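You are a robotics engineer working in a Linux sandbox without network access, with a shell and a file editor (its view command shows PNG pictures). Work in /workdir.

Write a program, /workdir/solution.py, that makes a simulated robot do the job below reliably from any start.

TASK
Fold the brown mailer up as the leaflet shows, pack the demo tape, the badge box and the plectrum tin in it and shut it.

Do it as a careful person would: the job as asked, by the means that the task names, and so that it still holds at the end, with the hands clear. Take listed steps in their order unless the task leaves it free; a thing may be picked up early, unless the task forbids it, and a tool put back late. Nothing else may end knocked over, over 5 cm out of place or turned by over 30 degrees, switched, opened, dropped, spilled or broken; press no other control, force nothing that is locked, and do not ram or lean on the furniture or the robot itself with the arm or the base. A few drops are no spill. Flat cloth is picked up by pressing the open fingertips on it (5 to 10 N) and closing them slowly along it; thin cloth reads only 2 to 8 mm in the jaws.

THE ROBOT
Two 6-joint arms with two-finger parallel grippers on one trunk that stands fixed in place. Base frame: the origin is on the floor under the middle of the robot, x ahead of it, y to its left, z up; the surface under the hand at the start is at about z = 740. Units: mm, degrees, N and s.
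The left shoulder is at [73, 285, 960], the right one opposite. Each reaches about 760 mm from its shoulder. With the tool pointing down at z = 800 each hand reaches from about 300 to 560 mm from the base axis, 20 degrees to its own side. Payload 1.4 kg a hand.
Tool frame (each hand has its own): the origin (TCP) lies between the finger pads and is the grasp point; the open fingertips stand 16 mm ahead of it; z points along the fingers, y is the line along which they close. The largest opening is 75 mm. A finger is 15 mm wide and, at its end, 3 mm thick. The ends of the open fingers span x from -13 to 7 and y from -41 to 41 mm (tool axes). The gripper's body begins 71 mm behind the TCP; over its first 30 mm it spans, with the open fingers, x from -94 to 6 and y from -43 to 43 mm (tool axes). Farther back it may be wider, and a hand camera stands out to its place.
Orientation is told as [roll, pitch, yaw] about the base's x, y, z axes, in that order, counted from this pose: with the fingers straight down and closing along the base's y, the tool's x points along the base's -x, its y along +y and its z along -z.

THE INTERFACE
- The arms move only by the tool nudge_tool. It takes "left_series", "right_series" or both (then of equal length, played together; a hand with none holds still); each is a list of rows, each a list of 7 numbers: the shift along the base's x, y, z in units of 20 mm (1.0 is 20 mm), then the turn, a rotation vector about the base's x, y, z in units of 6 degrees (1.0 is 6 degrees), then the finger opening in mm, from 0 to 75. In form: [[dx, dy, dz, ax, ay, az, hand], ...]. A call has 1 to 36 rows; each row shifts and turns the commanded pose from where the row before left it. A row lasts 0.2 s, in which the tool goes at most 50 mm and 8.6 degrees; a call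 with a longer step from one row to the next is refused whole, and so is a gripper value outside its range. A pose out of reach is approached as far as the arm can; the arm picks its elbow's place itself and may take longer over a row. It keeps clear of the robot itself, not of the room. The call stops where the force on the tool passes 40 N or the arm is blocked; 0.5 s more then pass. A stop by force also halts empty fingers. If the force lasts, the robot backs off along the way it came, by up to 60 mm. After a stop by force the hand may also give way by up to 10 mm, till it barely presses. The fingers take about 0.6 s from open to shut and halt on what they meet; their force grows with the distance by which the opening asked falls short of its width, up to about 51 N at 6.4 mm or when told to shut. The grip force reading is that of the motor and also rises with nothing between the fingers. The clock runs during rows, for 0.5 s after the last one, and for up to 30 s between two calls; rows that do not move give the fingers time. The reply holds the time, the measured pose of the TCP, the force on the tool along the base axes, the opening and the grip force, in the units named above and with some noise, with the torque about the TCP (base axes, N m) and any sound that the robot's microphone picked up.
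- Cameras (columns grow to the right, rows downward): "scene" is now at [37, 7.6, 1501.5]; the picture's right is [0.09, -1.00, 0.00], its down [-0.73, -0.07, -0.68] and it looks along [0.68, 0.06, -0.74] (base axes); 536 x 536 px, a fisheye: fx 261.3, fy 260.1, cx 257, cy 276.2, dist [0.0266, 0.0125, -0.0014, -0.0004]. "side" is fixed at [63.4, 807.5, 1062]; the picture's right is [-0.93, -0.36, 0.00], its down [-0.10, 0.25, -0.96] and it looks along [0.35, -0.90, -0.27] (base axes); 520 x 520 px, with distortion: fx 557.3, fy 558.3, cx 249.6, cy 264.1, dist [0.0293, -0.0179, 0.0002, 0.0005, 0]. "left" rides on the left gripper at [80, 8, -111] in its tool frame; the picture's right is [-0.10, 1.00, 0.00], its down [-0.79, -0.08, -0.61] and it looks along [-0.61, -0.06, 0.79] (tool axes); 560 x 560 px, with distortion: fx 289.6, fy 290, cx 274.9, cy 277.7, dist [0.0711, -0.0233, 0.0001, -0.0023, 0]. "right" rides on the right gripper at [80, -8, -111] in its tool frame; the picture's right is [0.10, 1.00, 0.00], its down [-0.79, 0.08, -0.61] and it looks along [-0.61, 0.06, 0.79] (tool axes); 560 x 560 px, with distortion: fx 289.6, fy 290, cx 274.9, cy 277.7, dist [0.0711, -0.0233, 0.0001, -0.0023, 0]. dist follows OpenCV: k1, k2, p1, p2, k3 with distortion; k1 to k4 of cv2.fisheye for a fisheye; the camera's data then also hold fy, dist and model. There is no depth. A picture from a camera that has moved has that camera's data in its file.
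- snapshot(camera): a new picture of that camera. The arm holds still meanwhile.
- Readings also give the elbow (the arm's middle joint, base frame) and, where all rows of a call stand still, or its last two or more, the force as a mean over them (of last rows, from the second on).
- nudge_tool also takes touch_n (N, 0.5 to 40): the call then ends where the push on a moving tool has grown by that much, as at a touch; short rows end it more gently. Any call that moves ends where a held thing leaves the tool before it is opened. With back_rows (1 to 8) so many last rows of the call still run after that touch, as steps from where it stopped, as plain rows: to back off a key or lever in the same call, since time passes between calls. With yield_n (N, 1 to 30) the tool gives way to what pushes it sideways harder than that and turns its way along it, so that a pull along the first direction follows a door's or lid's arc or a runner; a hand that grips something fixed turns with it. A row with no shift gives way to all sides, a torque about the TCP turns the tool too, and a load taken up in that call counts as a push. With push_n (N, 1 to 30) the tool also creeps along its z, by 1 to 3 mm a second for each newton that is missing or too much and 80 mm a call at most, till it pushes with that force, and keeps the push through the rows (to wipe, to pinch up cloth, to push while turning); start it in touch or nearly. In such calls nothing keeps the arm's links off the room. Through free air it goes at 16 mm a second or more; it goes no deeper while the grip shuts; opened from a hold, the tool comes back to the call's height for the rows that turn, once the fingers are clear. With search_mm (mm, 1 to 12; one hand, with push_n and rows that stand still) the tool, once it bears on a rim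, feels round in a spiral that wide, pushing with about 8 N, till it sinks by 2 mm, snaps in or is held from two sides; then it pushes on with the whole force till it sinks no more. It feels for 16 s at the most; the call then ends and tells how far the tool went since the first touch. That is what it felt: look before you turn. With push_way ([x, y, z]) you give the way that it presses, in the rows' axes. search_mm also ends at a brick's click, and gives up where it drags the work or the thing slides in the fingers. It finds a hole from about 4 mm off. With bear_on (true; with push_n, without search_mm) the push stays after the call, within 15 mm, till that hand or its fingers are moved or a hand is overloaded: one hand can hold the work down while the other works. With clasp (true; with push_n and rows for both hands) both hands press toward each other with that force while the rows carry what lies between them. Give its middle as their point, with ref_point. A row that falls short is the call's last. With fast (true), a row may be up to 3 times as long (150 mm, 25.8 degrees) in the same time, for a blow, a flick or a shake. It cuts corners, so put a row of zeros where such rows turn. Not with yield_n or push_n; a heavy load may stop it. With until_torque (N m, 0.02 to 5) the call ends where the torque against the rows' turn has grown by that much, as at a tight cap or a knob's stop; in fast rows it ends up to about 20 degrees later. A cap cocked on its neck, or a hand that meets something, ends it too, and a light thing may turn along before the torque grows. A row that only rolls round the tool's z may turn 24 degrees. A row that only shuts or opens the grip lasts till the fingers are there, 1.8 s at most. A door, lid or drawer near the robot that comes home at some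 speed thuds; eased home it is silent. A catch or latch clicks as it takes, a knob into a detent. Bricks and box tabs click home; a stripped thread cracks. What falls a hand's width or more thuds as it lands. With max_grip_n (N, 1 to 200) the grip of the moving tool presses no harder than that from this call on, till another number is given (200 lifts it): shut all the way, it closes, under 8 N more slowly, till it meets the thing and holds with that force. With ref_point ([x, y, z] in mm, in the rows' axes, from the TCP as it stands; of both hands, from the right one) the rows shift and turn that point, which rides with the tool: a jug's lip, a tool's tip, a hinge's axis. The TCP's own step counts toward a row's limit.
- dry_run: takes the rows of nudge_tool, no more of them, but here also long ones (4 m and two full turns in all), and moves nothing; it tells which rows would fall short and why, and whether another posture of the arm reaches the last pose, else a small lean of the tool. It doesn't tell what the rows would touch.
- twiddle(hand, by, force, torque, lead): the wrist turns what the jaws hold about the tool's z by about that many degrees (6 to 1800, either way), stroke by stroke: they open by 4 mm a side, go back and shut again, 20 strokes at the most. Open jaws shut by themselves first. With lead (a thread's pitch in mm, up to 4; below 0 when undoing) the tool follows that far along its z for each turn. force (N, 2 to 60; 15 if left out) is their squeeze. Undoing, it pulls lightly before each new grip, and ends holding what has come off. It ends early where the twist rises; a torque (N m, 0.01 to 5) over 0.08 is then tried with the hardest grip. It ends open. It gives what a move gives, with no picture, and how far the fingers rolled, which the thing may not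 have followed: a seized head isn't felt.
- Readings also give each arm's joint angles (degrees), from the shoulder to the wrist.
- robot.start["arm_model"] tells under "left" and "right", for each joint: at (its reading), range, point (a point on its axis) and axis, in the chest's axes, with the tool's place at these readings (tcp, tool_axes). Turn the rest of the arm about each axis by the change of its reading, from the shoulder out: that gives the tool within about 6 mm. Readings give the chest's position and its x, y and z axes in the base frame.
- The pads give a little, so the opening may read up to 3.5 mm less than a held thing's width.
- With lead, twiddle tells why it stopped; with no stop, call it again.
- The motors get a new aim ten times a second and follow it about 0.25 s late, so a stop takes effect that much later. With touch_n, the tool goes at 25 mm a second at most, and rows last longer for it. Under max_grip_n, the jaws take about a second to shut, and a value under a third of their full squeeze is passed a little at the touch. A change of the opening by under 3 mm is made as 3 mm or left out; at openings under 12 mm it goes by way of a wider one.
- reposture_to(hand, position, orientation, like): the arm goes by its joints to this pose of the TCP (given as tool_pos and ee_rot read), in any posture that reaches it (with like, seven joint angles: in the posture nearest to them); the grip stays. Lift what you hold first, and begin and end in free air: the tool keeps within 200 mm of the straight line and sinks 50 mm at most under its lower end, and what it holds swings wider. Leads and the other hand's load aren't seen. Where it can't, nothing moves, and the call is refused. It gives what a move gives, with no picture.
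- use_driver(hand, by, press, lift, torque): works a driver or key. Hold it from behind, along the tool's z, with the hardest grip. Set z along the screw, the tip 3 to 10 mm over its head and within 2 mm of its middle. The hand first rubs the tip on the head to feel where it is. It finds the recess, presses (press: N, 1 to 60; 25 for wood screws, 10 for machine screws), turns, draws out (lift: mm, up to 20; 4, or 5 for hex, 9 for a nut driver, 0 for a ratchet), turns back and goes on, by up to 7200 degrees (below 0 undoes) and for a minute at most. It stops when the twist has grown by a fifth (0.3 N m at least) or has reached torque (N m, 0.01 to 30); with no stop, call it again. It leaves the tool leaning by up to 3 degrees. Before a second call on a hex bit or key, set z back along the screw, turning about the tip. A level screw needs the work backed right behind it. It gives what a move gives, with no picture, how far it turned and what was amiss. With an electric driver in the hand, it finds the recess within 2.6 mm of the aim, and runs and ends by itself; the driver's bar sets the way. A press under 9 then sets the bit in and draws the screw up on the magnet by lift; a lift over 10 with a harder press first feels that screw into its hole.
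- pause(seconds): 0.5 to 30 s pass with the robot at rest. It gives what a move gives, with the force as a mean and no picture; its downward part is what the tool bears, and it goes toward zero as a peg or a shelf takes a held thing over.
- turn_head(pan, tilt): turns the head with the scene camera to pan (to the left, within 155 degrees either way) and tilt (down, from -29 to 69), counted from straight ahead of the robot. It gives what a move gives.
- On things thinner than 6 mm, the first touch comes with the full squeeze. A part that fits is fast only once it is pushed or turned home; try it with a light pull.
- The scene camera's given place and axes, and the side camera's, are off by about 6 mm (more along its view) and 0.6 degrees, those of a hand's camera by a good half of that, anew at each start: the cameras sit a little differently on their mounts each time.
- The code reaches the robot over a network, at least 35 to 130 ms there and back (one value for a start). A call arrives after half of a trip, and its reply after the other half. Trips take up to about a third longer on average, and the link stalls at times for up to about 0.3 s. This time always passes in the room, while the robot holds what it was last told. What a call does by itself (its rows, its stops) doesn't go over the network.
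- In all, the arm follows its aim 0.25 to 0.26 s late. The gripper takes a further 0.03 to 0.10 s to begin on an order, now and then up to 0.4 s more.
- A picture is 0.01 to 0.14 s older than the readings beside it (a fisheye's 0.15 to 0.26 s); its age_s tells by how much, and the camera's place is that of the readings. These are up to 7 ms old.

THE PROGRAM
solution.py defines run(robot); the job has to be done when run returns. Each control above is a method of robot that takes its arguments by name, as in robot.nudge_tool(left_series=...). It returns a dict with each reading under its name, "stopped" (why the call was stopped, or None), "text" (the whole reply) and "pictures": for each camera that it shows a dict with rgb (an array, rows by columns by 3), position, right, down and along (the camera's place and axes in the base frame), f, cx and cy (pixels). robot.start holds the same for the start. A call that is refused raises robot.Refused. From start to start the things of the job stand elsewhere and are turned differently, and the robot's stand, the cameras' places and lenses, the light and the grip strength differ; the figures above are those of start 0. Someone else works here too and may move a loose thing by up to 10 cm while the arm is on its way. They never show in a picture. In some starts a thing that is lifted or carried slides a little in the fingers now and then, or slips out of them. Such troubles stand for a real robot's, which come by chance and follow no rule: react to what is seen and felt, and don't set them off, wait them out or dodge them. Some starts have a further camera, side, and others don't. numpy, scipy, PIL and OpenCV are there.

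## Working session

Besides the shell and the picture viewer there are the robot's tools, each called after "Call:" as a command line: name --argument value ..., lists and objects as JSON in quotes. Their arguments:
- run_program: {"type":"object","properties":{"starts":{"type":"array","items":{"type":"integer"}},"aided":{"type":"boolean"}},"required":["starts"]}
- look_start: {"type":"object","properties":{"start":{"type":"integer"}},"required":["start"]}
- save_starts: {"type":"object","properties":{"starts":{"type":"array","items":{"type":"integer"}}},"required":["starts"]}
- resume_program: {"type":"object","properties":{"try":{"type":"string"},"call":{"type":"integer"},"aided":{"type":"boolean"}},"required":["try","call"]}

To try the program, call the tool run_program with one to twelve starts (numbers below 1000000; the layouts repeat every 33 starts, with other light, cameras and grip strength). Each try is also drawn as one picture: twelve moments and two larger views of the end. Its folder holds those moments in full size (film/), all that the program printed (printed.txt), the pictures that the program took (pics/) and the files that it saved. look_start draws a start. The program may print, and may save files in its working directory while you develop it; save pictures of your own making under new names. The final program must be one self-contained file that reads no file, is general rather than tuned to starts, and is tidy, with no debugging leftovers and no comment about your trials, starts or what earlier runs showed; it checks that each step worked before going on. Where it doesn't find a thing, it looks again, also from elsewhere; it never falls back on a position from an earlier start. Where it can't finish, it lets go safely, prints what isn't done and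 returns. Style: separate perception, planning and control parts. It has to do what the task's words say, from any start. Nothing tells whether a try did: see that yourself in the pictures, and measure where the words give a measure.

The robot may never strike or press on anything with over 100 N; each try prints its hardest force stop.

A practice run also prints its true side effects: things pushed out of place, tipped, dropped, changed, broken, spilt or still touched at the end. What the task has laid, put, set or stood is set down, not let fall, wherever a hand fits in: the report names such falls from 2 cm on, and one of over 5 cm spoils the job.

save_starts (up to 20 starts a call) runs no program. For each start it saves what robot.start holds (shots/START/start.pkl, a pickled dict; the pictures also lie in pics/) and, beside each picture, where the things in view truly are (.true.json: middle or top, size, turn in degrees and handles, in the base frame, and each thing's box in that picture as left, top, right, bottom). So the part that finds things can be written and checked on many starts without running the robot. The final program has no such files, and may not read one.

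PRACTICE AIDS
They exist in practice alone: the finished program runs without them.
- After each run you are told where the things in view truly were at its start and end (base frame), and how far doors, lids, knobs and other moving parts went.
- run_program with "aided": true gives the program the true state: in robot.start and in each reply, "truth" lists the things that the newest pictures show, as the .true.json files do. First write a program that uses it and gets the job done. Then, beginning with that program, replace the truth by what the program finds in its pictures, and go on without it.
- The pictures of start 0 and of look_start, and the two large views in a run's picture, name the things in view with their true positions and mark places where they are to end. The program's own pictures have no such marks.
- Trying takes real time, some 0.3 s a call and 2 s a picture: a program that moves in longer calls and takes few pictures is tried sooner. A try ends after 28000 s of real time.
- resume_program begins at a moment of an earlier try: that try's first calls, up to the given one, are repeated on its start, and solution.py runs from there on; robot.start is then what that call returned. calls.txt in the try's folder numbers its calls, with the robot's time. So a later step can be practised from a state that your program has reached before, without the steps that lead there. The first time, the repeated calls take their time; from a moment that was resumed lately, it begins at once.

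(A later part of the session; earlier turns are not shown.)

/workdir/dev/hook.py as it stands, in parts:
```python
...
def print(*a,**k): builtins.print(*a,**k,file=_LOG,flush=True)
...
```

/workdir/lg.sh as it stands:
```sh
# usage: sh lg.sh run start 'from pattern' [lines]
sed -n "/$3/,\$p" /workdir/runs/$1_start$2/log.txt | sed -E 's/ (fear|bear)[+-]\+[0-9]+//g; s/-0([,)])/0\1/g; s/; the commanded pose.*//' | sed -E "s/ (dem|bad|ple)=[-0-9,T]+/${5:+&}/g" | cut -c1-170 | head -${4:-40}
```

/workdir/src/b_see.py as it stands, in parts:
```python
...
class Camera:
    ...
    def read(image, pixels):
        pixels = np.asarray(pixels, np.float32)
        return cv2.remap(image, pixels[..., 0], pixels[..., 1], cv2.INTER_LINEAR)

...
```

```bash
cd /workdir; sed -n 314,503p src/c_plan.py
```

```text
        self.hold = pressing(Way(mailer.at('base', 0, -20, CARD / 2), tool_axes(
            leaning(10, mailer.way('base', -1.15 * side, -1)), mailer.way('base', -side, 0))), 22)
        self.R = self.on_lid(45, 0).R
        self.pad = pad_toward(self.R, -UP)
        anchor = self.anchor = self.on_front(mailer)
        self.tip_up = [anchor.but(step=15), self.on_front(mailer.tipped(('outer', side), 12)).but(force=UP, rows=4)]
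        self.set_down = [anchor.but(rows=4), anchor.but(rows=1), anchor.but(opening=50, rows=3), anchor.but(60 * UP)]
        self.approach = [self.under(275, 90, opening=75)]
        self.scoop = [self.under(262, 22), self.under(255, 13, step=8), self.under(205, 13, step=15)]
        self.take = [*(self.on_lid(angle, 0.35 * angle).but(R=self.R, pad=self.pad) for angle in (10, 22)),
                     self.bend(35, 12).but(pad=self.pad), self.bend(38, 10).but(pad=self.pad, opening=0, rows=5)]
        self.fold = [[self.bend(*key)] for key in ((55, -5, 1), (75, -24, 2), (95, -46, 3), (110, -62, 3),
                                                   (122, -74, 1))]
        self.overfold = [[self.bend(*key)] for key in ((130, -90, 0), (140, -76, 4), (146, -70, 8))]
        self.ease = [self.on_lid(*key).but(force=-2 * UP) for key in ((130, -66), (110, -58), (85, -48))]

    @staticmethod
    def station(side):
        return 410, -95 * side, -90 + 68 * side

    def on_front(self, mailer):
        return Way(*mailer.pinch('front', (-20 * self.side, -104.5), (-0.2 * self.side, -1), (-self.side, 0)))

    def on_lid(self, back, lid):
        c, n = cos_sin(35)
        shape = self.mailer.bent({'back': back, 'lid': lid})
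        return Way(*shape.pinch('lid', (-104 * self.side, 197), (-self.side * n, c), (-self.side, 0)))

    def under(self, y, height, **how):
        return Way(self.mailer.at('lid', -100 * self.side, y, height - CARD / 2), self.R, pad=self.pad, **how)

    def bend(self, back, lid, down=0):
        """The grip on the lid at these angles, with the load that both creases take there."""
        shape = self.mailer.bent({'back': back, 'lid': lid})
        lid_moment = np.clip(0.004 * lid, -0.2, 0.2)
        push = (min(0.004 * back + 0.03, 0.22) - lid_moment) / 0.073
        if back <= 115:
            force = push * shape.way('back', 0, 0, 1) - down * shape.way('back', 0, 1)
        else:
            force = -(push / cos_sin(180 - back)[0] + down) * UP
        return self.on_lid(back, lid).but(force=force, torque=lid_moment * shape.way('base', 1, 0),
                                          at=shape.at('back', -90 * self.side, 129.5))


class Drag:
    """A hand takes the standing front wall beside its notch, stands the mailer flat and draws it toward a station."""

    def __init__(self, mailer, station):
        self.mailer, self.station = mailer, station
        choices = itertools.product(itertools.product(SIDE, (1, -1), (0, -20, 20)), (1, 0.75, 0.5, 0.3))
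        grip, share = max(choices, key=lambda choice: self.rating(*choice))
        self.hand, self.grip, self.result = grip[0], self.held(grip, 0), self.moved(share)
        count = 2 + int((share * offset_from(mailer, station)[1] - mailer.angles['base']) / 10)
        self.track = [self.held(grip, share * k / count).but(force=0.5 * UP, step=15) for k in range(1, count + 1)]

    def moved(self, share):
        rest, angles = max(1 - share / 0.3, 0), self.mailer.angles
        return self.mailer.toward(self.station, share).bent({'base': rest * angles['base'],
                                                             'front': 87 + rest * (angles['front'] - 87)})

    def held(self, grip, share):
        (_, camera, lean), moved = grip, self.moved(share)
        c, n = cos_sin(lean)
        p, R = moved.pinch('front', (-24 * camera, -104.5), (n, -c), (camera, 0))
        return Way(p, rotation(moved.way('base', -0.75 * moved.angles['base'], 0)) @ R)

    def rating(self, grip, share):
        first, middle, last = (self.held(grip, s) for s in (0, share / 2, share))
        worst = leeway(grip[0], first.back(60), first, middle, last, last.back(60))
        return min(worst, 25) + 30 * share - abs(grip[2]) / 10 if worst > 8 else worst - 100


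class EarFold:
    """A hand takes an ear by its faces, from above, and turns it in; the other holds the far side flap down."""

    def __init__(self, mailer, wall, side):
        self.mailer, self.wall, self.side, self.ear = mailer, wall, side, (wall + ' ear', side)
        self.hold = pressing(Way(mailer.at('base', -200 * side, -20, CARD / 2),
                                 tool_axes(mailer.way('base', -0.2 * side, -0.1, 1), vec(-1, 0, 0))), 18)
        self.toward_wall, self.lean, upright = {'front': (-1, 10, 88), 'back': (1, 22, 90)}[wall]
        now = mailer.angles[self.ear]
        grip = self.held(max(now, 15), upright)
        around = Way(self.held(now, mailer.angles[wall], 108).p, grip.R)
        self.approach = [around.but(70 * UP, opening=40), around.but(step=15)]
        self.take = [grip.but(rows=4), grip.but(opening=16, rows=2), grip.but(opening=0, rows=2)]
        self.fold = [self.held(angle, upright).but(rows=1) for angle in np.linspace(max(now, 15), 152, 21)[1:]]
        self.ease = [self.held(angle, upright).but(rows=1) for angle in np.linspace(152, 95, 9)[1:]]
        self.leave = [self.ease[-1].but(opening=30, rows=3), self.ease[-1].but(70 * UP, rows=None)]

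    def held(self, angle, wall_angle, y=105):
        c, n = cos_sin(self.lean)
        s, t = self.side, self.toward_wall
        shape = self.mailer.bent({self.ear: angle, self.wall: wall_angle})
        return Way(*shape.pinch(self.ear, (120 * s, y * t), (s * n, t * c), (s * t, 0)))


def side_tool(mailer, side, outward, frontward):
    """Orientation for work on a side wall: leaning out and toward the front, the camera toward the front."""
    front = mailer.way('base', 0, -1)
    upright = leaning(frontward, front, mailer.way('base', 0, 0, 1))
    return tool_axes(leaning(outward, mailer.way('base', side, 0), upright), front)


class SideFold:
    """One hand tips the mailer by its far side so that the other gets under a side flap.

    That hand rolls the flap over the ears, takes the doubled wall between its fingers and pushes its tabs home.
    A tight grip brings them over their slots, but they only go in once it has eased.
    The first hand keeps the back wall just short of upright: leaning in, it would bar the flap's way.
    """

    def __init__(self, mailer, side):
        self.mailer, self.side = mailer, side
        self.anchor = self.far_side(mailer)
        upright = mailer.bent({'back': 88})
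        self.tip_up = [self.far_side(upright).but(force=-5 * UP, rows=5),
                       self.far_side(upright.tipped(('outer', -side), 9)).but(
                           force=-2 * UP, torque=0.1 * mailer.way('base', 0, -side), rows=4)]
        self.set_down = [self.far_side(upright).but(rows=4),
                         self.far_side(upright).but(force=-12 * UP, at=mailer.at('base', -87 * side, 52), rows=5)]
        self.approach = [self.under(275, 80, opening=0)]
        self.scoop = [self.under(262, 22), self.under(255, 14, step=8), self.under(217, 14, step=15)]
        push, roll, astride = self.push, self.roll, self.astride
        self.pad = pad_toward(side_tool(mailer, side, 0, 18), mailer.way('base', -side, 0))
        self.fold = [[push(20, 12, 55, 0.5, -5, 18), push(42, 15, 50, 1, 5, 25), push(66, 16, 38, 1.2, 15, 35),
                      push(85, 22, 25, 1.2, opening=56, pad=self.pad, rows=6)],
                     [push(89, 48, 16, 1.5, pad=self.pad), push(89, 70, 10, 2.5, pad=self.pad)],
                     [roll(3, 42, 6, 4), roll(20, 42, 3, 1), roll(40, 44), roll(58, 50)]]
        if mailer.angles['top', side] + mailer.angles['inner', side] > 50:
            self.take_curled(mailer.angles['outer', side])
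        self.gather, self.squeeze = [astride(24, 26, 1)], [astride(34, 0)]
        self.leave = [astride(17, 0), astride(18, 30), astride(95, 30, rows=None)]

    def ease(self, opening):
        return [self.astride(28, opening, rows=2)]

    def push_home(self, opening):
        return [self.astride(18, opening, 12)], [self.astride(17, opening, 24)]

    def take_curled(self, outer):
        """A flap that has been rolled and has sprung back is taken between the open fingers and stood up."""
        def behind(angle, height, gap=0, force=0):
            shape, wall = self.mailer.bent({('outer', self.side): angle}), ('outer', self.side)
            return Way(shape.at(wall, (90.5 + height) * self.side, 22, -CARD / 2 - gap),
                       side_tool(shape, self.side, 90 - angle, 45), 75, force * shape.way(wall, 0, 0, 1),
                       pad=-self.pad, step=10)

        self.tip_up, self.approach, self.scoop = self.tip_up[:1], [behind(outer, 130, 10)], [behind(outer, 64, 10)]
        self.fold = [[behind(angle, 60, 0, 2) for angle in np.linspace(outer, 89, 4)], self.fold[-1][1:]]

    def far_side(self, mailer):
        s = -self.side
        if mailer.angles['inner', s] > 60:
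            return Way(mailer.at('base', 87.3 * s, -5, 42), side_tool(mailer, s, 0, 20))
        c, n = cos_sin(28)
        return Way(*mailer.bent({('back ear', s): 90}).pinch(('back ear', s), (117 * s, 105), (s * n, c), (s, 0)))

    def under(self, x, height, **how):
        return Way(self.mailer.at('base', x * self.side, -5, height), side_tool(self.mailer, self.side, 55, 18), **how)

    def push(self, outer, curl, outward, force, y=22, frontward=45, **how):
        """A finger on the inner wall; curl is the sum of the angles of the two creases above the outer wall."""
        s, top = self.side, min(0.7 * curl, 70)
        shape = self.mailer.bent({('outer', s): outer, ('top', s): top, ('inner', s): curl - top})
        return Way(shape.at(('inner', s), 215.5 * s, y, -CARD), side_tool(shape, s, outward, frontward),
                   force=force * shape.way(('inner', s), 0, 0, 1), **how)

    def roll(self, dip, radius, outward=0, gap=0):
        """One finger on the inner wall as it dips into the box, the other behind the outer wall."""
        c, n = cos_sin(dip)
        x = 84.5 - radius * c - CARD / 2 * n
        return Way(self.mailer.at('base', x * self.side, 22, 76 - radius * n + CARD / 2 * c),
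                   side_tool(self.mailer, self.side, outward, 45), 92 + gap - x, -3 * c * UP, pad=self.pad, rows=3)

    def dipped(self, pad):
        """Whether the finger on the inner wall, which now is at this place, has got into the box."""
        return self.mailer.local(pad)[2] < 58

    def astride(self, height, opening, force=0, rows=3):
        x = 91.8 - max(opening, 9) / 2
        return Way(self.mailer.at('base', x * self.side, 22, height), side_tool(self.mailer, self.side, 0, 45), opening,
                   -force * UP, at=self.mailer.at('base', 87 * self.side, -40, 75), rows=rows)


class WallHold:
    """A hand takes a finished side wall from the front, draws the box to its station and holds it down."""
    STATION = box_station(425)

    def __init__(self, box, side, as_stop):
        """With as_stop the hand stands where the lid, or the lid's wing on this side, comes up against it."""
```

```bash
cd /workdir; sh lg.sh 105 66 'shut the lid' 45; echo; sh lg.sh 105 67 'shut the lid' 75
```

```text
== 526 shut the lid sim 1019 real 1945
527 attempt l(-91,-11,69) F(-1,0,1) e(0,0,-2) r(-1,0,0) w15.7 @=425,1,-90 
528 attempt l(-92,-13,61) F(0,1,16) e(-2,-2,-8) r(-2,1,1) w17.1 @=425,2,-90 
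530 GLANCE 566/584=0.97 0.1s d (4,2,0) inner+-42 inner--42  
531 approach r(-12,59,209) F(0,2,1) e(2,0,-2) r(0,0,0) w75.0 lid=-13 flap=63 
532 tuck r(-12,33,200) F(-1,2,2) e(3,-1,-4) r(-1,0,0) w75.0 back=90 lid=-1 flap=69 
533 tuck r(-12,-24,172) F(0,1,2) e(2,1,-3) r(0,-1,0) w75.0 back=91 lid=26 flap=71 
534 tuck r(-13,-43,154) F(0,-1,0) e(2,1,-3) r(0,0,0) w75.0 lid=36 flap=70 
535 tuck r(-13,-56,138) F(1,-3,0) e(2,1,-1) r(0,0,0) w75.0 lid=44 flap=71 
536 tuck r(-12,-52,126) F(-1,1,1) e(3,-1,-2) r(-1,-1,0) w71.1 lid=47 flap=82 
537 tuck r(-11,-46,116) F(0,0,3) e(4,-2,-2) r(-1,-1,0) w61.0 lid=49 flap=97 
538 tuck r(-10,-40,104) F(-1,-1,2) e(5,-4,-3) r(-1,-1,0) w52.6 lid=55 flap=110 
Starting over: CHAOS in tuck 0.9.
539 back_out l(-136,-58,87) F(0,0,0) e(2,0,1) r(0,0,0) w42.0 back=90 lid=54 flap=99 @=443,3,-91 
540 back_out r(15,-36,162) F(-1,1,-1) e(-1,4,0) r(0,0,1) w74.5 lid=31 flap=63 @=441,0,-90 
544 SURVEY 871/906=0.96 0.4s d (2,0,0) lid-17 flap+0 inner+-42 inner--42 BAD 
545 drag r(398,-109,362) F(-1,1,1) e(0,0,3) r(1,0,0) w74.5 back=91 lid=16 
546 pinch l(-119,-86,49) F(-2,-1,2) e(-3,-1,1) r(0,1,0) w50.1 lid=53 flap=71 inner-=91 wing-=91 @=482,-130,-84 
547 pinch l(-120,-83,49) F(-1,0,0) e(-1,1,1) r(0,0,0) w0.0 lid=33 flap=70 @=483,-131,-83 
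Starting over: the left hand has no hold of the front wall.
548 back_out l(-139,-84,104) F(0,0,-1) e(0,0,-1) r(0,0,0) w0.0 lid=16 flap=63 
552 SURVEY 809/846=0.96 0.4s d (2,-1,-1) inner+-42 inner--43  
553 drag l(-546,-87,360) F(0,0,-1) e(1,-2,2) r(0,0,0) w0.0  
554 pinch r(-7,-103,49) F(1,0,2) e(2,-2,1) r(-1,0,0) w49.6 lid=45 flap=99 @=525,-113,-84 
555 pinch r(-6,-102,49) F(0,-1,0) e(3,-1,1) r(-1,0,0) w0.0 lid=35 flap=85 @=526,-113,-84 
Starting over: the right hand has no hold of the front wall.
556 back_out r(13,-103,104) F(0,-1,-1) e(1,1,0) r(0,0,0) w0.0 lid=16 flap=63 
560 SURVEY 490/739=0.66 0.2s d (2,-1,0) back+9 inner+-42 inner--43  
561 drag l(-533,-140,362) F(0,1,0) e(0,-1,3) r(0,0,0) w0.0  
562 pinch r(-12,-103,47) F(1,0,1) e(1,0,-1) r(-1,0,0) w50.1 @=573,-97,-83 
563 pinch r(-13,-101,47) F(0,0,0) e(1,3,0) r(0,0,0) w0.0  
Starting over: the right hand has no hold of the front wall.
564 back_out r(8,-105,103) F(0,-1,-1) e(1,0,-1) r(0,0,0) w0.0 flap=64 
568 SURVEY 497/674=0.74 0.2s d (2,-1,0) back+11 inner+-42 inner--43  
569 drag l(-524,-180,360) F(0,0,-1) e(0,-2,1) r(0,0,0) w0.0  
570 pinch r(-22,-58,52) F(0,0,1) e(-1,1,4) r(0,0,0) w49.8 back=89 wing-=88 @=575,-96,-84 
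571 pinch r(-21,-56,52) F(1,1,1) e(0,2,4) r(0,0,0) w2.5 front=89 @=575,-95,-83 T1 
572 track r(-23,-59,52) F(-1,1,0) e(0,6,5) r(1,0,-1) w2.5 @=433,3,-90 T3 
573 let_go r(-2,-66,104) F(1,1,-2) e(1,1,0) r(0,0,0) w50.4 lid=9 flap=63 @=432,3,-90 
574 pose_both flap=62 
577 SURVEY 299/739=0.40 1.3s d (-111,2,0) base-71 back+15 lid+14 inner+-42 inner--43 wing-+6 BAD 
578 drag r(402,-99,361) F(0,1,-1) e(1,0,2) r(1,0,0) w50.4 lid=8 
579 pinch l(-80,-86,127) F(-1,1,1) e(-5,-3,3) r(-1,1,1) w50.4 back=90 lid=29 flap=85 @=464,-98,-93 
580 pinch l(-79,-83,127) F(0,0,1) e(-3,1,3) r(0,1,1) w0.0 lid=16 flap=64 @=465,-99,-93 
Starting over: the left hand has no hold of the front wall.

== 471 shut the lid sim 904 real 1675
472 attempt l(-92,-14,72) F(-1,-1,0) e(-2,1,1) r(0,0,0) w15.8  
473 attempt l(-96,-15,63) F(0,0,16) e(-6,1,-6) r(-1,1,1) w16.9  
475 GLANCE 567/582=0.97 0.1s d (1,3,0) inner+-43 inner--51  
476 approach r(-15,55,208) F(-2,2,2) e(0,-2,-3) r(0,0,0) w75.0 lid=-13 flap=64 
477 tuck r(-14,28,198) F(-1,2,1) e(1,-3,-6) r(-1,0,0) w75.0 back=90 lid=0 flap=69 
478 tuck r(-14,-30,167) F(-2,3,1) e(1,-4,-9) r(-1,-1,0) w75.0 back=91 lid=27 flap=73 
Starting over: CHAOS in tuck 0.9.
479 back_out l(-144,-39,88) F(1,1,-1) e(0,1,0) r(0,0,0) w42.0  
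480 back_out r(14,4,217) F(0,0,-1) e(0,-1,-5) r(0,0,0) w75.0 lid=7 flap=63 
484 SURVEY 882/937=0.94 0.4s d (-1,1,0) lid-1 flap-0 inner+-43 inner--51  
485 attempt l(-92,-15,72) F(-1,-2,1) e(-2,1,1) r(0,0,0) w16.0  
486 attempt l(-95,-15,63) F(1,0,16) e(-5,1,-6) r(-2,1,1) w17.2  
488 GLANCE 537/576=0.93 0.1s d (0,2,0) inner+-43 inner--51  
489 approach r(-13,-4,196) F(-2,1,1) e(1,-1,-2) r(0,0,0) w75.0 flap=68 
490 tuck r(-13,-34,170) F(0,0,2) e(0,-3,-2) r(0,0,0) w75.0 lid=23 flap=74 
491 tuck r(-13,-50,152) F(1,-1,0) e(1,1,-2) r(0,0,0) w75.0 lid=33 
492 tuck r(-13,-60,136) F(2,-1,2) e(1,2,0) r(1,0,0) w75.0 lid=42 flap=72 
493 tuck r(-12,-58,123) F(-2,0,1) e(1,-1,-3) r(0,0,0) w69.4 lid=48 flap=78 
494 tuck r(-11,-52,112) F(-1,0,2) e(3,-3,-4) r(0,0,0) w60.9 front=90 lid=52 flap=92 
495 tuck r(-9,-47,102) F(0,-2,3) e(3,-6,-4) r(-1,-1,0) w51.7 lid=57 flap=102 @=419,4,-90 
496 tuck r(-9,-53,87) F(-2,-2,2) e(4,-9,-4) r(-2,-1,0) w51.7 front=91 lid=65 flap=97 
497 tuck r(-9,-58,75) F(0,-4,3) e(4,-12,-4) r(-2,-1,0) w51.7 lid=72 flap=92 @=420,4,-90 
498 tuck r(-12,-14,89) F(0,-1,1) e(1,-9,-8) r(-2,0,0) w51.7 lid=77 flap=79 
499 tuck r(-12,-14,80) F(1,-2,2) e(0,-6,-7) r(-1,0,0) w54.5 lid=84 flap=63 
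500 unhold r(-12,-9,80) F(0,0,2) e(1,0,-6) r(0,0,0) w74.8 l(-231,-40,155) F(1,0,-1) e(-2,0,2) r(0,1,0) w16.0 flap=62 
501 press r(-12,-10,76) F(1,-2,12) e(1,0,3) r(0,0,0) w74.5 lid=86 flap=50 
502 press r(-11,-10,76) F(1,-1,10) e(1,0,3) r(0,0,0) w74.6 lid=87 flap=49 
503 leave r(-10,-9,139) F(0,-1,0) e(2,0,-3) r(0,0,0) w74.6 lid=50 flap=54 @=419,4,-90 
508 SURVEY 805/809=1.00 0.4s d (-1,1,1) front-6 lid-1 flap+1 inner+-43 inner--51  
509 attempt l(-92,-15,73) F(-1,-1,1) e(-3,1,2) r(0,0,0) w16.0  
510 attempt l(-95,-17,62) F(-2,-2,18) e(-6,-1,-7) r(-1,1,1) w17.4  
512 GLANCE 490/496=0.99 0.1s d (0,0,0) inner+-43 inner--51  
513 approach r(-11,-78,127) F(-1,0,1) e(1,-3,-4) r(0,0,0) w74.6 flap=58 
514 tuck r(-10,-60,120) F(2,-3,0) e(3,-2,-5) r(0,0,0) w68.7 lid=53 flap=73 
515 tuck r(-8,-55,109) F(-2,1,0) e(4,-5,-6) r(-1,-1,0) w61.0 lid=59 flap=81 
516 tuck r(-8,-52,95) F(-1,0,1) e(5,-8,-9) r(-2,-1,0) w52.8 lid=65 flap=93 @=420,3,-90 
517 tuck r(-9,-55,85) F(-2,-1,1) e(5,-9,-6) r(-2,-1,0) w52.8 lid=71 flap=91 @=420,3,-89 
518 tuck r(-9,-59,72) F(-1,-4,3) e(5,-12,-6) r(-2,-1,0) w52.8 lid=77 flap=85 
519 tuck r(-11,-16,85) F(-1,-1,2) e(3,-10,-11) r(-2,-1,0) w49.8 lid=82 flap=70 
520 tuck r(-11,-16,79) F(0,-2,2) e(3,-7,-8) r(-1,-1,0) w52.9 lid=85 flap=61 
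521 unhold r(-12,-11,79) F(1,0,2) e(2,-2,-6) r(0,-1,0) w75.0 l(-234,-34,157) F(0,1,-1) e(-4,2,3) r(0,0,0) w16.0 lid=86 flap=59 inner+=92 
522 press r(-11,-12,76) F(2,-2,10) e(2,-1,4) r(0,0,-1) w74.8 lid=87 flap=50 
523 press r(-11,-12,76) F(0,0,11) e(3,-1,4) r(0,0,-1) w74.9 flap=48 
524 leave r(-11,-10,138) F(0,-1,-1) e(2,0,-4) r(0,0,0) w75.0 lid=52 flap=53 @=420,4,-89 
529 SURVEY 804/839=0.96 0.4s d (-1,0,0) front-17 lid-1 flap+1 inner+-44 inner--51  
530 attempt l(-92,-16,72) F(-1,-1,2) e(-3,0,1) r(0,0,0) w16.0  
531 attempt l(-95,-16,62) F(-1,-1,15) e(-5,-1,-7) r(-1,1,1) w17.2  
533 GLANCE 492/506=0.97 0.1s d (0,0,-1) front-14 inner+-44 inner--51  
534 approach r(-12,-82,123) F(0,0,1) e(1,-4,-4) r(0,0,0) w75.0 flap=58 inner-=92 
535 tuck r(-11,-61,117) F(1,-3,0) e(2,-3,-8) r(0,0,0) w69.3 lid=56 flap=70 
536 tuck r(-9,-56,108) F(-1,0,0) e(4,-5,-7) r(-1,-1,0) w61.6 lid=61 flap=77 
537 tuck r(-8,-51,97) F(-1,-1,1) e(5,-8,-7) r(-2,-1,0) w52.4 lid=65 flap=91 
538 tuck r(-8,-54,85) F(0,-2,2) e(5,-9,-5) r(-2,-1,0) w52.4 lid=72 flap=90 
539 tuck r(-8,-58,72) F(0,-1,4) e(5,-12,-6) r(-2,-1,0) w52.4 lid=77 flap=85 
540 tuck r(-10,-15,85) F(1,-2,1) e(2,-9,-11) r(-2,-1,0) w52.4 lid=81 flap=69 
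541 tuck r(-10,-15,80) F(1,-1,2) e(2,-7,-8) r(-1,-1,0) w52.2 lid=85 flap=62 
542 unhold r(-11,-11,79) F(1,0,3) e(2,-2,-7) r(0,-1,0) w75.0 l(-231,-35,157) F(0,0,-1) e(-2,2,4) r(0,0,0) w16.0 lid=86 flap=60 
543 press r(-10,-11,76) F(2,-1,11) e(2,-1,4) r(0,0,-1) w74.8 lid=87 flap=49 
544 press r(-10,-11,76) F(1,0,11) e(2,-1,4) r(0,0,-1) w75.0 flap=48 
545 leave r(-11,-9,139) F(0,0,-1) e(2,1,-3) r(0,0,0) w75.0 lid=52 flap=53 
550 SURVEY 801/836=0.96 0.4s d (-1,1,0) front-17 lid-1 flap+1 inner+-44 inner--50  
GIVING UP shut the lid it did not work in 4 attempts
551 pose_both l(-400,-88,363) F(0,0,0) e(-3,0,5) r(0,0,0) w16.0 r(401,-105,357) F(1,0,-1) e(-2,-3,-2) r(0,0,0) w75.0  
END front=91 back=91 lid=52 flap=53 fear+=90 bear+=90 outer+=90 top+=88 inner+=92 wing+=98 fear-=90 bear-=90 outer-=90 top-=87 inner-=92 wing-=91 @=420,4,-89 sim 1062 rea
```

```bash
cd /workdir; cat > tmp/tuck.py <<'E'
import re,glob,sys
for f in sorted(glob.glob('runs/*_start*/log.txt'),key=lambda f:[int(x) for x in re.findall(r'\d+',f)]):
    run=int(re.findall(r'\d+',f)[0])
    if run<int(sys.argv[1]): continue
    t=open(f).read()
    if 'shut the lid sim' not in t: continue
    t=t[t.index('shut the lid sim'):]
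    lid=flap=None; seq=[]
    for l in t.split('\n'):
        m=re.search(r' lid=(-?\d+)',l); lid=int(m[1]) if m else lid
        m=re.search(r' flap=(-?\d+)',l); flap=int(m[1]) if m else flap
        if re.match(r'\d+ approach',l): seq.append('|| %s/%s'%(lid,flap))
        if re.match(r'\d+ tuck',l) and lid and lid>44 and lid<76: seq.append('%s/%s'%(lid,flap))
        if re.match(r'\d+ leave',l): seq.append('-> %s/%s'%(lid,flap))
    print(f.split('/')[1],' '.join(seq)[:150])
E
python3 tmp/tuck.py 97
```

```text
097_start22 || -12/64 46/81 48/96 52/110 60/110 67/110 73/103 -> 89/90
097_start25 || -12/64 47/82 49/98 54/111 63/111 69/111 71/104 -> 89/91
097_start27 || -12/65 46/87 48/100 54/113 61/114 67/114 71/107 -> 89/91
097_start28 || -11/65 47/81 49/96 53/111 61/111 68/110 74/102 -> 89/90
097_start29 || -12/63 49/80 53/94 55/105 62/112 69/112 72/108 -> 89/91
097_start30 || -12/None 46/83 47/99 51/113 59/113 65/112 70/104 -> 89/90
097_start32 || -12/64 46/83 48/97 52/111 61/111 68/111 71/104 -> 89/91
101_start2 || -15/63 46/84 49/99 54/111 62/111 69/111 74/102 -> 89/90
101_start3 || -12/65 45/80 47/96 51/110 60/110 65/111 71/104 -> 89/91
101_start4 || -12/64 45/84 47/99 52/113 58/113 64/114 69/105 -> 89/91
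101_start7 || -13/65 46/100 50/113 59/113 66/113 69/105 -> 89/91
101_start14 || -12/65 48/83 51/98 57/112 64/112 71/110 73/103 -> 89/90
101_start31 || -12/63 45/82 47/96 51/110 60/110 67/110 70/104 -> 89/91
101_start33 || -13/63 47/82 49/95 54/109 62/109 70/108 72/103 -> 89/91
101_start59 || -12/64 46/99 51/112 60/112 67/112 70/104 -> 89/90
102_start34 || -13/64 47/80 49/95 53/109 62/109 68/108 73/103 -> 89/90
102_start38 || -14/65 45/86 48/101 52/114 61/114 68/114 71/104 -> 89/90
102_start39 || -12/64 45/81 48/96 52/110 60/110 68/110 71/104 -> 89/91
102_start41 || -12/64 46/83 49/97 54/110 63/110 70/109 71/103 -> 89/91
102_start43 || -14/64 45/99 49/113 58/113 65/112 70/104 -> 89/90
102_start44 || -12/63 46/69 51/80 54/94 55/104 57/112 67/113 71/106 -> 89/91
102_start45 || -11/64 47/82 50/96 55/108 63/109 71/107 71/104 -> 89/90
103_start42 || -11/64 46/83 48/98 52/110 61/111 68/110 72/103 -> 89/90
103_start46 || -12/64 46/84 49/100 53/113 62/113 70/112 73/103 -> 89/90
103_start47 || -11/65 46/82 48/97 52/110 60/111 67/110 70/104 -> 89/91
103_start48 || -12/63 46/81 48/96 53/110 61/110 69/110 71/104 -> 89/90
103_start50 || -12/63 47/82 50/97 55/109 63/109 70/108 73/103 -> 89/91
103_start51 || -13/64 45/82 46/96 50/110 59/110 66/110 70/104 -> 89/91
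103_start52 || -13/63 47/81 49/95 53/109 61/109 68/109 72/103 -> 89/90
104_start53 || -12/64 45/69 48/81 51/95 55/108 63/108 71/107 74/102 -> 89/91
104_start54 || -12/63 46/82 48/96 52/111 60/111 67/110 72/103 -> 89/90
104_start55 || -12/64 47/82 48/97 52/111 60/111 68/110 73/102 -> 89/90
104_start56 || -12/None 45/97 49/112 58/112 65/112 68/104 -> 89/90
104_start57 || -9/None 45/84 47/98 52/112 60/112 68/112 71/104 -> 89/91
104_start58 || -12/63 48/79 50/93 54/106 58/112 66/112 72/103 -> 89/91
104_start60 || None/None 45/84 47/100 50/112 59/113 65/114 69/107 -> 89/91
105_start61 || None/None || -9/63 45/68 48/80 52/92 55/102 55/105 63/112 73/103 -> 89/91
105_start63 || -4/None 46/83 47/99 51/113 60/114 || 19/68 47/82 49/96 53/108 60/109 68/109 70/104 -> 89/91
105_start64 || -11/None 47/81 || 9/69 48/78 51/92 54/104 54/109 64/110 73/103 -> 89/90
105_start65 || -13/65 || 8/69 49/81 52/94 55/107 64/108 71/107 74/104 -> 89/91
105_start66 || -13/63 47/82 49/97 55/110 || 8/66 48/83 50/95 55/109 63/110 70/109 73/102 -> 84/95 || 87/91 -> 82/97
105_start67 || -13/64 || 7/68 48/78 52/92 57/102 65/97 72/92 -> 50/54 || 50/58 53/73 59/81 65/93 71/91 -> 52/53 || 52/58 56/70 61/77 65/91 72/90 -> 52/53
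```

```bash
cd /workdir; sed -n 1,175p src/a_geometry.py
```

```text
"""Fold the brown mailer, pack the demo tape, the badge box and the plectrum tin in it, and shut it.

The file has five parts: geometry, perception, planning, control and the job itself.
Lengths are in mm, angles in degrees, forces in N and torques in N m, all in the base frame
unless a name says otherwise.
"""
import copy
import itertools
import math
import re
from contextlib import contextmanager, suppress
from dataclasses import dataclass, field, replace
from functools import partial

import cv2
import numpy as np
from scipy.spatial import cKDTree
from scipy.spatial.distance import cdist
from scipy.spatial.transform import Rotation

# ======================================================================================
# Geometry: rotations, the arms, the mailer and the things to pack
# ======================================================================================


def vec(*values):
    return np.array(values, float)


def unit(v):
    return np.asarray(v, float) / np.linalg.norm(v)


def cos_sin(angle):
    return math.cos(math.radians(angle)), math.sin(math.radians(angle))


def wrap(angle, period=360):
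    return (angle + period / 2) % period - period / 2


def heading(v):
    return math.degrees(math.atan2(v[1], v[0]))


def rotation(rotvec):
    """Matrix of a rotation vector given in degrees."""
    return cv2.Rodrigues(np.radians(np.asarray(rotvec, float)))[0]


def rotvec_of(R):
    return np.degrees(Rotation.from_matrix(R).as_rotvec())


def rot_x(angle):
    return rotation((angle, 0, 0))


def rot_y(angle):
    return rotation((0, angle, 0))


def rot_z(angle):
    return rotation((0, 0, angle))


ZERO = vec(0, 0, 0)
UP = vec(0, 0, 1)
TABLE = 740.0
STAND_FRONT, STAND_TOP = 152, 839
DECK_FRONT, DECK_END, DECK_LEVELS = 169, 435, vec(795, 860)

SIDE = {'left': 1, 'right': -1}
OTHER = {'left': 'right', 'right': 'left'}
TOOL_DOWN = np.diag([-1.0, 1.0, -1.0])
TIP = vec(0, 0, 16)
EYE, GAZE = vec(80, 0, -111) - TIP, unit((-0.61, 0, 0.79))
WRIST_TO_TCP = vec(44, 0, 166.3)
JOINT_RANGE = np.array([[-148, 173], [-88, 118], [14, 175], [-88, 88], [2, 178], [-118, 118]], float)


def shoulder(hand):
    return vec(60, 300 * SIDE[hand], 960)


def arm_chain(hand, q):
    """Pose of the TCP at joint angles q, with a point on each joint's axis and that axis."""
    s = SIDE[hand]
    R = rot_z(-s * q[0])
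    points, axes = [shoulder(hand)], [-s * UP]
    for link, angle in zip(((20, 0, 0), (0, 0, 264), (-60, 0, 245)), q[1:4]):
        points.append(points[-1] + R @ link)
        axes.append(R[:, 1])
        R = R @ rot_y(angle)
    wrist = points[-1] + 74 * R[:, 2]
    axes.append(-s * R[:, 0])
    R = R @ rot_x(-s * q[4])
    axes.append(R[:, 1])
    R = R @ rot_y(q[5]) @ rot_x(90 * s)
    return wrist + R @ WRIST_TO_TCP, R, np.array(points + [wrist, wrist]), np.array(axes)


def forward(hand, q):
    return arm_chain(hand, q)[:2]


def inverse(hand, p, R):
    """Joint angles that put the TCP at a pose; out of reach, those of the straight arm."""
    s = SIDE[hand]
    wrist = p - R @ WRIST_TO_TCP - shoulder(hand)
    swing = heading(wrist)
    local = rot_z(-swing) @ R
    z = local[:, 2]
    pitch = math.degrees(math.atan2(z[0], z[2])) % 360
    side_tilt = math.degrees(math.atan2(math.hypot(z[0], z[2]), -s * z[1]))
    rest = (rot_y(pitch) @ rot_x(-s * side_tilt)).T @ local @ rot_x(-90 * s)
    c, n = cos_sin(pitch)
    out, up = math.hypot(wrist[0], wrist[1]) - 20 - 74 * n, wrist[2] - 74 * c
    upper, fore = 264, math.hypot(60, 245)
    bend = (out ** 2 + up ** 2 - upper ** 2 - fore ** 2) / (2 * upper * fore)
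    bend = math.acos(max(-1, min(bend, 1)))
    lift = math.degrees(math.atan2(out, up) - math.atan2(fore * math.sin(bend), upper + fore * math.cos(bend)))
    elbow = math.degrees(bend + math.atan2(60, 245))
    return vec(-s * swing, lift, elbow, pitch - lift - elbow, side_tilt, heading((rest[0, 0], rest[0, 2])))


def joint_torques(hand, q, force, torque=ZERO, point=ZERO):
    """Joint torques with which a point of the tool exerts a force and a torque."""
    p, R, points, axes = arm_chain(hand, q)
    return np.cross(axes, p + R @ point - points) @ force / 1000 + axes @ torque


def weight_torques(hand, q):
    """Torques that the arm's own weight puts on its joints."""
    _, R, points, axes = arm_chain(hand, q)
    centres = np.vstack([(points[1:4] + points[2:5]) / 2, points[4] + 70 * R[:, 2]])
    carried = np.array([[1, 1, 1, 1], [1, 1, 1, 1], [0, 1, 1, 1], [0, 0, 1, 1], [0, 0, 0, 1], [0, 0, 0, 1]])
    weights = carried * vec(1.4, 1.0, 0.5, 1.0) * 9.81
    levers = np.cross(centres[None] - points[:, None], -UP) / 1000
    return np.einsum('jk,jkc,jc->j', weights, levers, axes)


FINGER_BALLS = np.array([[0, 2, 10, 7], [-8, 4, -6, 13], [-18, 7, -26, 21], [-12, 10, -48, 20], [-50, 7, -48, 20],
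                         [-80, 5, -56, 14]], float)
HAND_BALLS = np.array([[-15, 25, -72, 24], [-15, -25, -72, 24], [-72, 25, -72, 24], [-72, -25, -72, 24],
                       [-44, 0, -110, 36], [-44, 0, -150, 36], [-44, 0, -180, 38], [20, 0, -124, 10],
                       [50, 0, -124, 10], [88, 0, -122, 24]], float)


def hand_balls(p, R, opening):
    """Balls (x, y, z, radius) that fill a hand with its TCP at this pose."""
    finger = FINGER_BALLS + (0, opening / 2, 0, 0)
    balls = np.vstack([finger, finger * (1, -1, 1, 1), HAND_BALLS])
    balls[:, :3] = p + balls[:, :3] @ R.T
    return balls


def arm_balls(hand, q, opening):
    """Balls that fill an arm, from the fingertips to the shoulder."""
    p, R, points, axes = arm_chain(hand, q)
    motor = points[4] + np.outer((45, 85), SIDE[hand] * axes[4])
    links = np.vstack([np.linspace(points[3], points[2], 6), np.linspace(points[2], points[1], 6)])
    return np.vstack([hand_balls(p, R, opening), np.c_[motor, np.full(2, 38)], np.c_[links, np.full(12, 48)]])


def tool_axes(back, camera):
    """Tool orientation with the wrist toward `back` from the fingertips and the camera toward `camera`."""
    z = -unit(back)
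    x = unit(camera - z * (camera @ z))
    return np.column_stack([x, np.cross(z, x), z])


CARD = 2.7
BOX_SIDES = (1, -1)
HAND_AT = {1: 'right', -1: 'left'}
```

```bash
cd /workdir; sh lg.sh 105 66 'shut the lid' 200 | tail -42; echo; grep -n 'CHAOS' runs/105_start68/log.txt | tail -3; sh lg.sh 105 68 'CHAOS in ease' 24; grep -B8 'CHAOS in ease' runs/105_start68/log.txt | cut -c1-170
```

```text
601 track l(20,-57,48) F(1,2,-1) e(0,3,0) r(0,0,0) w2.5 @=428,-2,-90 T2 
602 let_go l(0,-63,103) F(-1,-1,-1) e(1,-1,-1) r(0,0,0) w50.4 lid=6 @=428,-2,-90 
606 SURVEY 894/944=0.95 0.2s d (2,1,0) inner+-42 inner--43 wing-+6  
607 attempt l(-91,-12,69) F(-1,-1,1) e(0,1,-2) r(-1,0,0) w16.5 
608 attempt l(-92,-14,60) F(1,0,15) e(-2,-1,-9) r(-2,1,1) w17.6  
610 GLANCE 558/586=0.95 0.1s d (3,2,0) inner+-42 inner--43 wing-+6  
611 approach r(-13,7,199) F(-1,2,2) e(0,0,-1) r(0,0,0) w74.8 lid=8 flap=66 
612 tuck r(-13,0,192) F(2,-2,1) e(0,-3,-2) r(-1,0,0) w74.8 lid=11 flap=71 
613 tuck r(-13,-27,171) F(0,1,2) e(0,-1,-2) r(0,0,0) w74.8 back=90 lid=25 flap=73 
614 tuck r(-13,-44,154) F(-1,0,0) e(0,2,-1) r(0,0,0) w74.8 lid=35 
615 tuck r(-13,-56,137) F(1,-3,1) e(1,1,-1) r(0,0,0) w75.0 lid=44 flap=72 wing-=89 
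616 tuck r(-12,-52,126) F(-1,1,2) e(2,0,-3) r(-1,0,0) w68.9 lid=48 flap=83 
617 tuck r(-11,-47,116) F(-2,0,0) e(3,-2,-1) r(-1,-1,0) w61.3 lid=50 flap=95 
618 tuck r(-10,-41,104) F(0,-2,2) e(4,-4,-3) r(-1,-1,0) w52.9 lid=55 flap=109 
619 tuck r(-10,-45,90) F(-1,-1,2) e(4,-4,-4) r(-1,-1,0) w52.9 lid=63 flap=110 
620 tuck r(-10,-46,77) F(-2,-2,2) e(4,-4,-4) r(-1,-1,0) w52.6 lid=70 flap=109 
621 tuck r(-13,-5,94) F(1,-2,2) e(1,-4,-3) r(-1,0,0) w50.1 lid=73 flap=102 
622 tuck r(-13,-5,85) F(0,-2,3) e(1,-2,-4) r(-1,0,0) w53.2 lid=83 flap=96 
623 unhold r(-14,-2,84) F(1,1,3) e(0,2,-3) r(0,0,0) w74.8 l(-227,-38,154) F(0,1,-1) e(3,-3,1) r(0,0,0) w16.5 inner-=90 
624 press r(-13,-2,83) F(2,-2,13) e(0,3,9) r(0,0,-1) w74.5 lid=84 flap=95 
625 press r(-13,-2,83) F(0,0,12) e(1,3,9) r(1,0,0) w74.8  
626 leave r(-11,-3,142) F(0,0,0) e(3,2,-2) r(0,0,0) w74.8  
628 pose_both inner+=91 
631 SURVEY 846/848=1.00 0.4s d (2,1,0) lid-1 flap-8 inner+-43 inner--42  
632 attempt l(-90,-11,68) F(-2,0,1) e(0,1,-3) r(-1,1,1) w16.5 back=89 
633 attempt l(-91,-14,60) F(1,1,16) e(-2,-1,-9) r(-2,1,1) w17.6 top-=90 
635 GLANCE 523/526=0.99 0.1s d (3,1,0) flap-8 inner+-43 inner--42  
636 approach r(-24,-58,62) F(4,-7,10) e(-10,2,21) r(1,2,1) w74.8 front=90 back=86 lid=87 flap=91 top-=91 inner-=89 @=429,-2,-89 
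637 tuck r(-9,-46,124) F(1,-2,-1) e(5,5,-5) r(1,-1,0) w68.6 front=91 lid=84 flap=95 top+=88 
638 tuck r(-10,-34,115) F(-1,1,0) e(3,10,-4) r(1,-1,-1) w60.8 front=90 
639 tuck r(-9,-24,105) F(-1,2,0) e(5,13,-3) r(2,-1,-1) w52.6  
640 tuck r(-8,-30,93) F(0,2,0) e(6,9,-1) r(1,-1,-1) w52.6  
641 tuck r(-8,-30,89) F(-1,0,0) e(5,11,8) r(2,-1,-1) w52.6  
642 tuck r(-9,14,107) F(1,0,2) e(4,14,9) r(3,0,-1) w52.4 lid=82 flap=97 
643 tuck r(-9,16,96) F(1,2,3) e(4,18,7) r(3,0,-2) w52.4  
644 unhold r(-29,33,93) F(0,1,3) e(-3,9,6) r(1,1,-1) w74.8 l(-223,-69,153) F(1,1,-1) e(1,-1,0) r(0,0,0) w16.5 back=91 inner-=88 @=396,-7,-106 
645 press r(-28,33,92) F(2,3,14) e(-2,11,18) r(1,1,-1) w74.8 
646 press r(-27,33,92) F(2,3,13) e(-2,11,17) r(1,1,-1) w74.8  
647 leave r(-25,25,145) F(0,-1,-1) e(1,2,1) r(0,0,0) w75.0 @=395,-7,-106 
652 SURVEY 781/851=0.92 0.2s d (2,0,0) lid+2 flap-10 inner+-43 inner--40  
ALL DONE
END front=90 back=91 lid=82 flap=97 fear+=90 bear+=90 outer+=90 top+=88 inner+=91 wing+=98 fear-=90 bear-=90 outer-=90 top-=91 inner-=88 wing-=89 @=395,-7,-106 sim 1292 r

128:Starting over: CHAOS in approach 0.7.
150:Starting over: CHAOS in pinch 0.6.
184:Starting over: CHAOS in ease 0.2.
Starting over: CHAOS in ease 0.2.
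294 back_out l(-88,-2,101) F(0,0,-1) e(-1,2,1) r(0,0,0) w33.8 top-=87 
295 back_out r(68,17,68) F(-1,1,-1) e(1,-1,-1) r(0,0,0) w34.2 fear+=89 bear+=89 outer+=88 top+=68 inner+=82 @=351,-19,-96 T12 
296 pose_both l(-358,247,236) F(0,1,0) e(-1,-1,0) r(0,1,0) w33.8 r(87,59,231) F(0,1,0) e(1,-1,-6) r(-1,0,0) w34.4 base=-44 outer+=87 top+=62 inner+=80 @=287,-178,-67 T44 
301 SURVEY 80/630=0.13 5.9s d (228,90,-51) back+2 outer++9 top++28 inner+-32 inner--50 BAD @=286,-178,-67 T44
302 pose_both base=-57 inner+=79 @=278,-351,-83 T57 
303 SURVEY 39/204=0.19 2.6s d (317,281,-29) base-10 back+4 outer++3 top+-26 inner+-49 inner--50 BAD 
Starting over: the mailer cannot be made out.
304 pose_both base=-44 @=272,-198,-52 T44 
307 SURVEY 84/808=0.10 5.7s d (167,113,-54) back+17 outer+-61 top+-64 inner+-79 inner--50 BAD 
308 pose_both base=-58 @=277,-351,-82 T58 
309 SURVEY 33/201=0.16 2.5s d (325,282,-30) back-3 outer++8 top+-61 inner+-24 inner--50 BAD 
GIVING UP roll the right wall the mailer cannot be made out
310 pose_both base=-57 @=277,-351,-82 T57 
END base=-57 front=88 back=88 lid=-47 fear+=89 bear+=89 outer+=87 top+=62 inner+=79 wing+=-1 fear-=90 bear-=90 outer-=90 top-=87 inner-=92 wing-=-1 @=277,-351,-82 T57 sim
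284 set_down l(-88,20,45) F(-1,-1,11) e(-2,-7,-4) r(-2,1,0) w8.7 outer+=10 top+=6 inner+=5 @=386,-1,-89 
286 GLANCE 220/330=0.67 0.1s d (-5,1,-0) outer+-10 inner--51  
287 fold r(82,14,122) F(-0,2,0) e(-2,-4,-1) r(-0,0,1) w56.4 bear+=90 outer+=90 top+=8 inner+=8 top-=88 
288 fold r(48,16,92) F(3,-1,1) e(3,-1,-5) r(-0,-1,-0) w56.4 fear+=90 top+=58 inner+=13 
289 fold r(57,18,34) F(-0,1,2) e(2,1,-0) r(1,-0,-0) w34.0 top+=99 inner+=49 
291 gather r(79,19,24) F(1,0,3) e(1,2,-0) r(1,0,-0) w24.9 top+=93 inner+=70 @=386,0,-89  <stopped in row 3 (right hand): the held thing left the tool; the commanded pose 
292 squeeze r(87,20,28) F(-3,2,-5) e(1,-1,-6) r(-0,-0,-0) w8.4 top+=69 inner+=111 inner-=92 @=384,0,-90 T1 
293 ease r(87,20,26) F(-0,-0,0) e(1,-1,-2) r(-0,0,0) w9.1 @=384,0,-90 
Starting over: CHAOS in ease 0.2.
```

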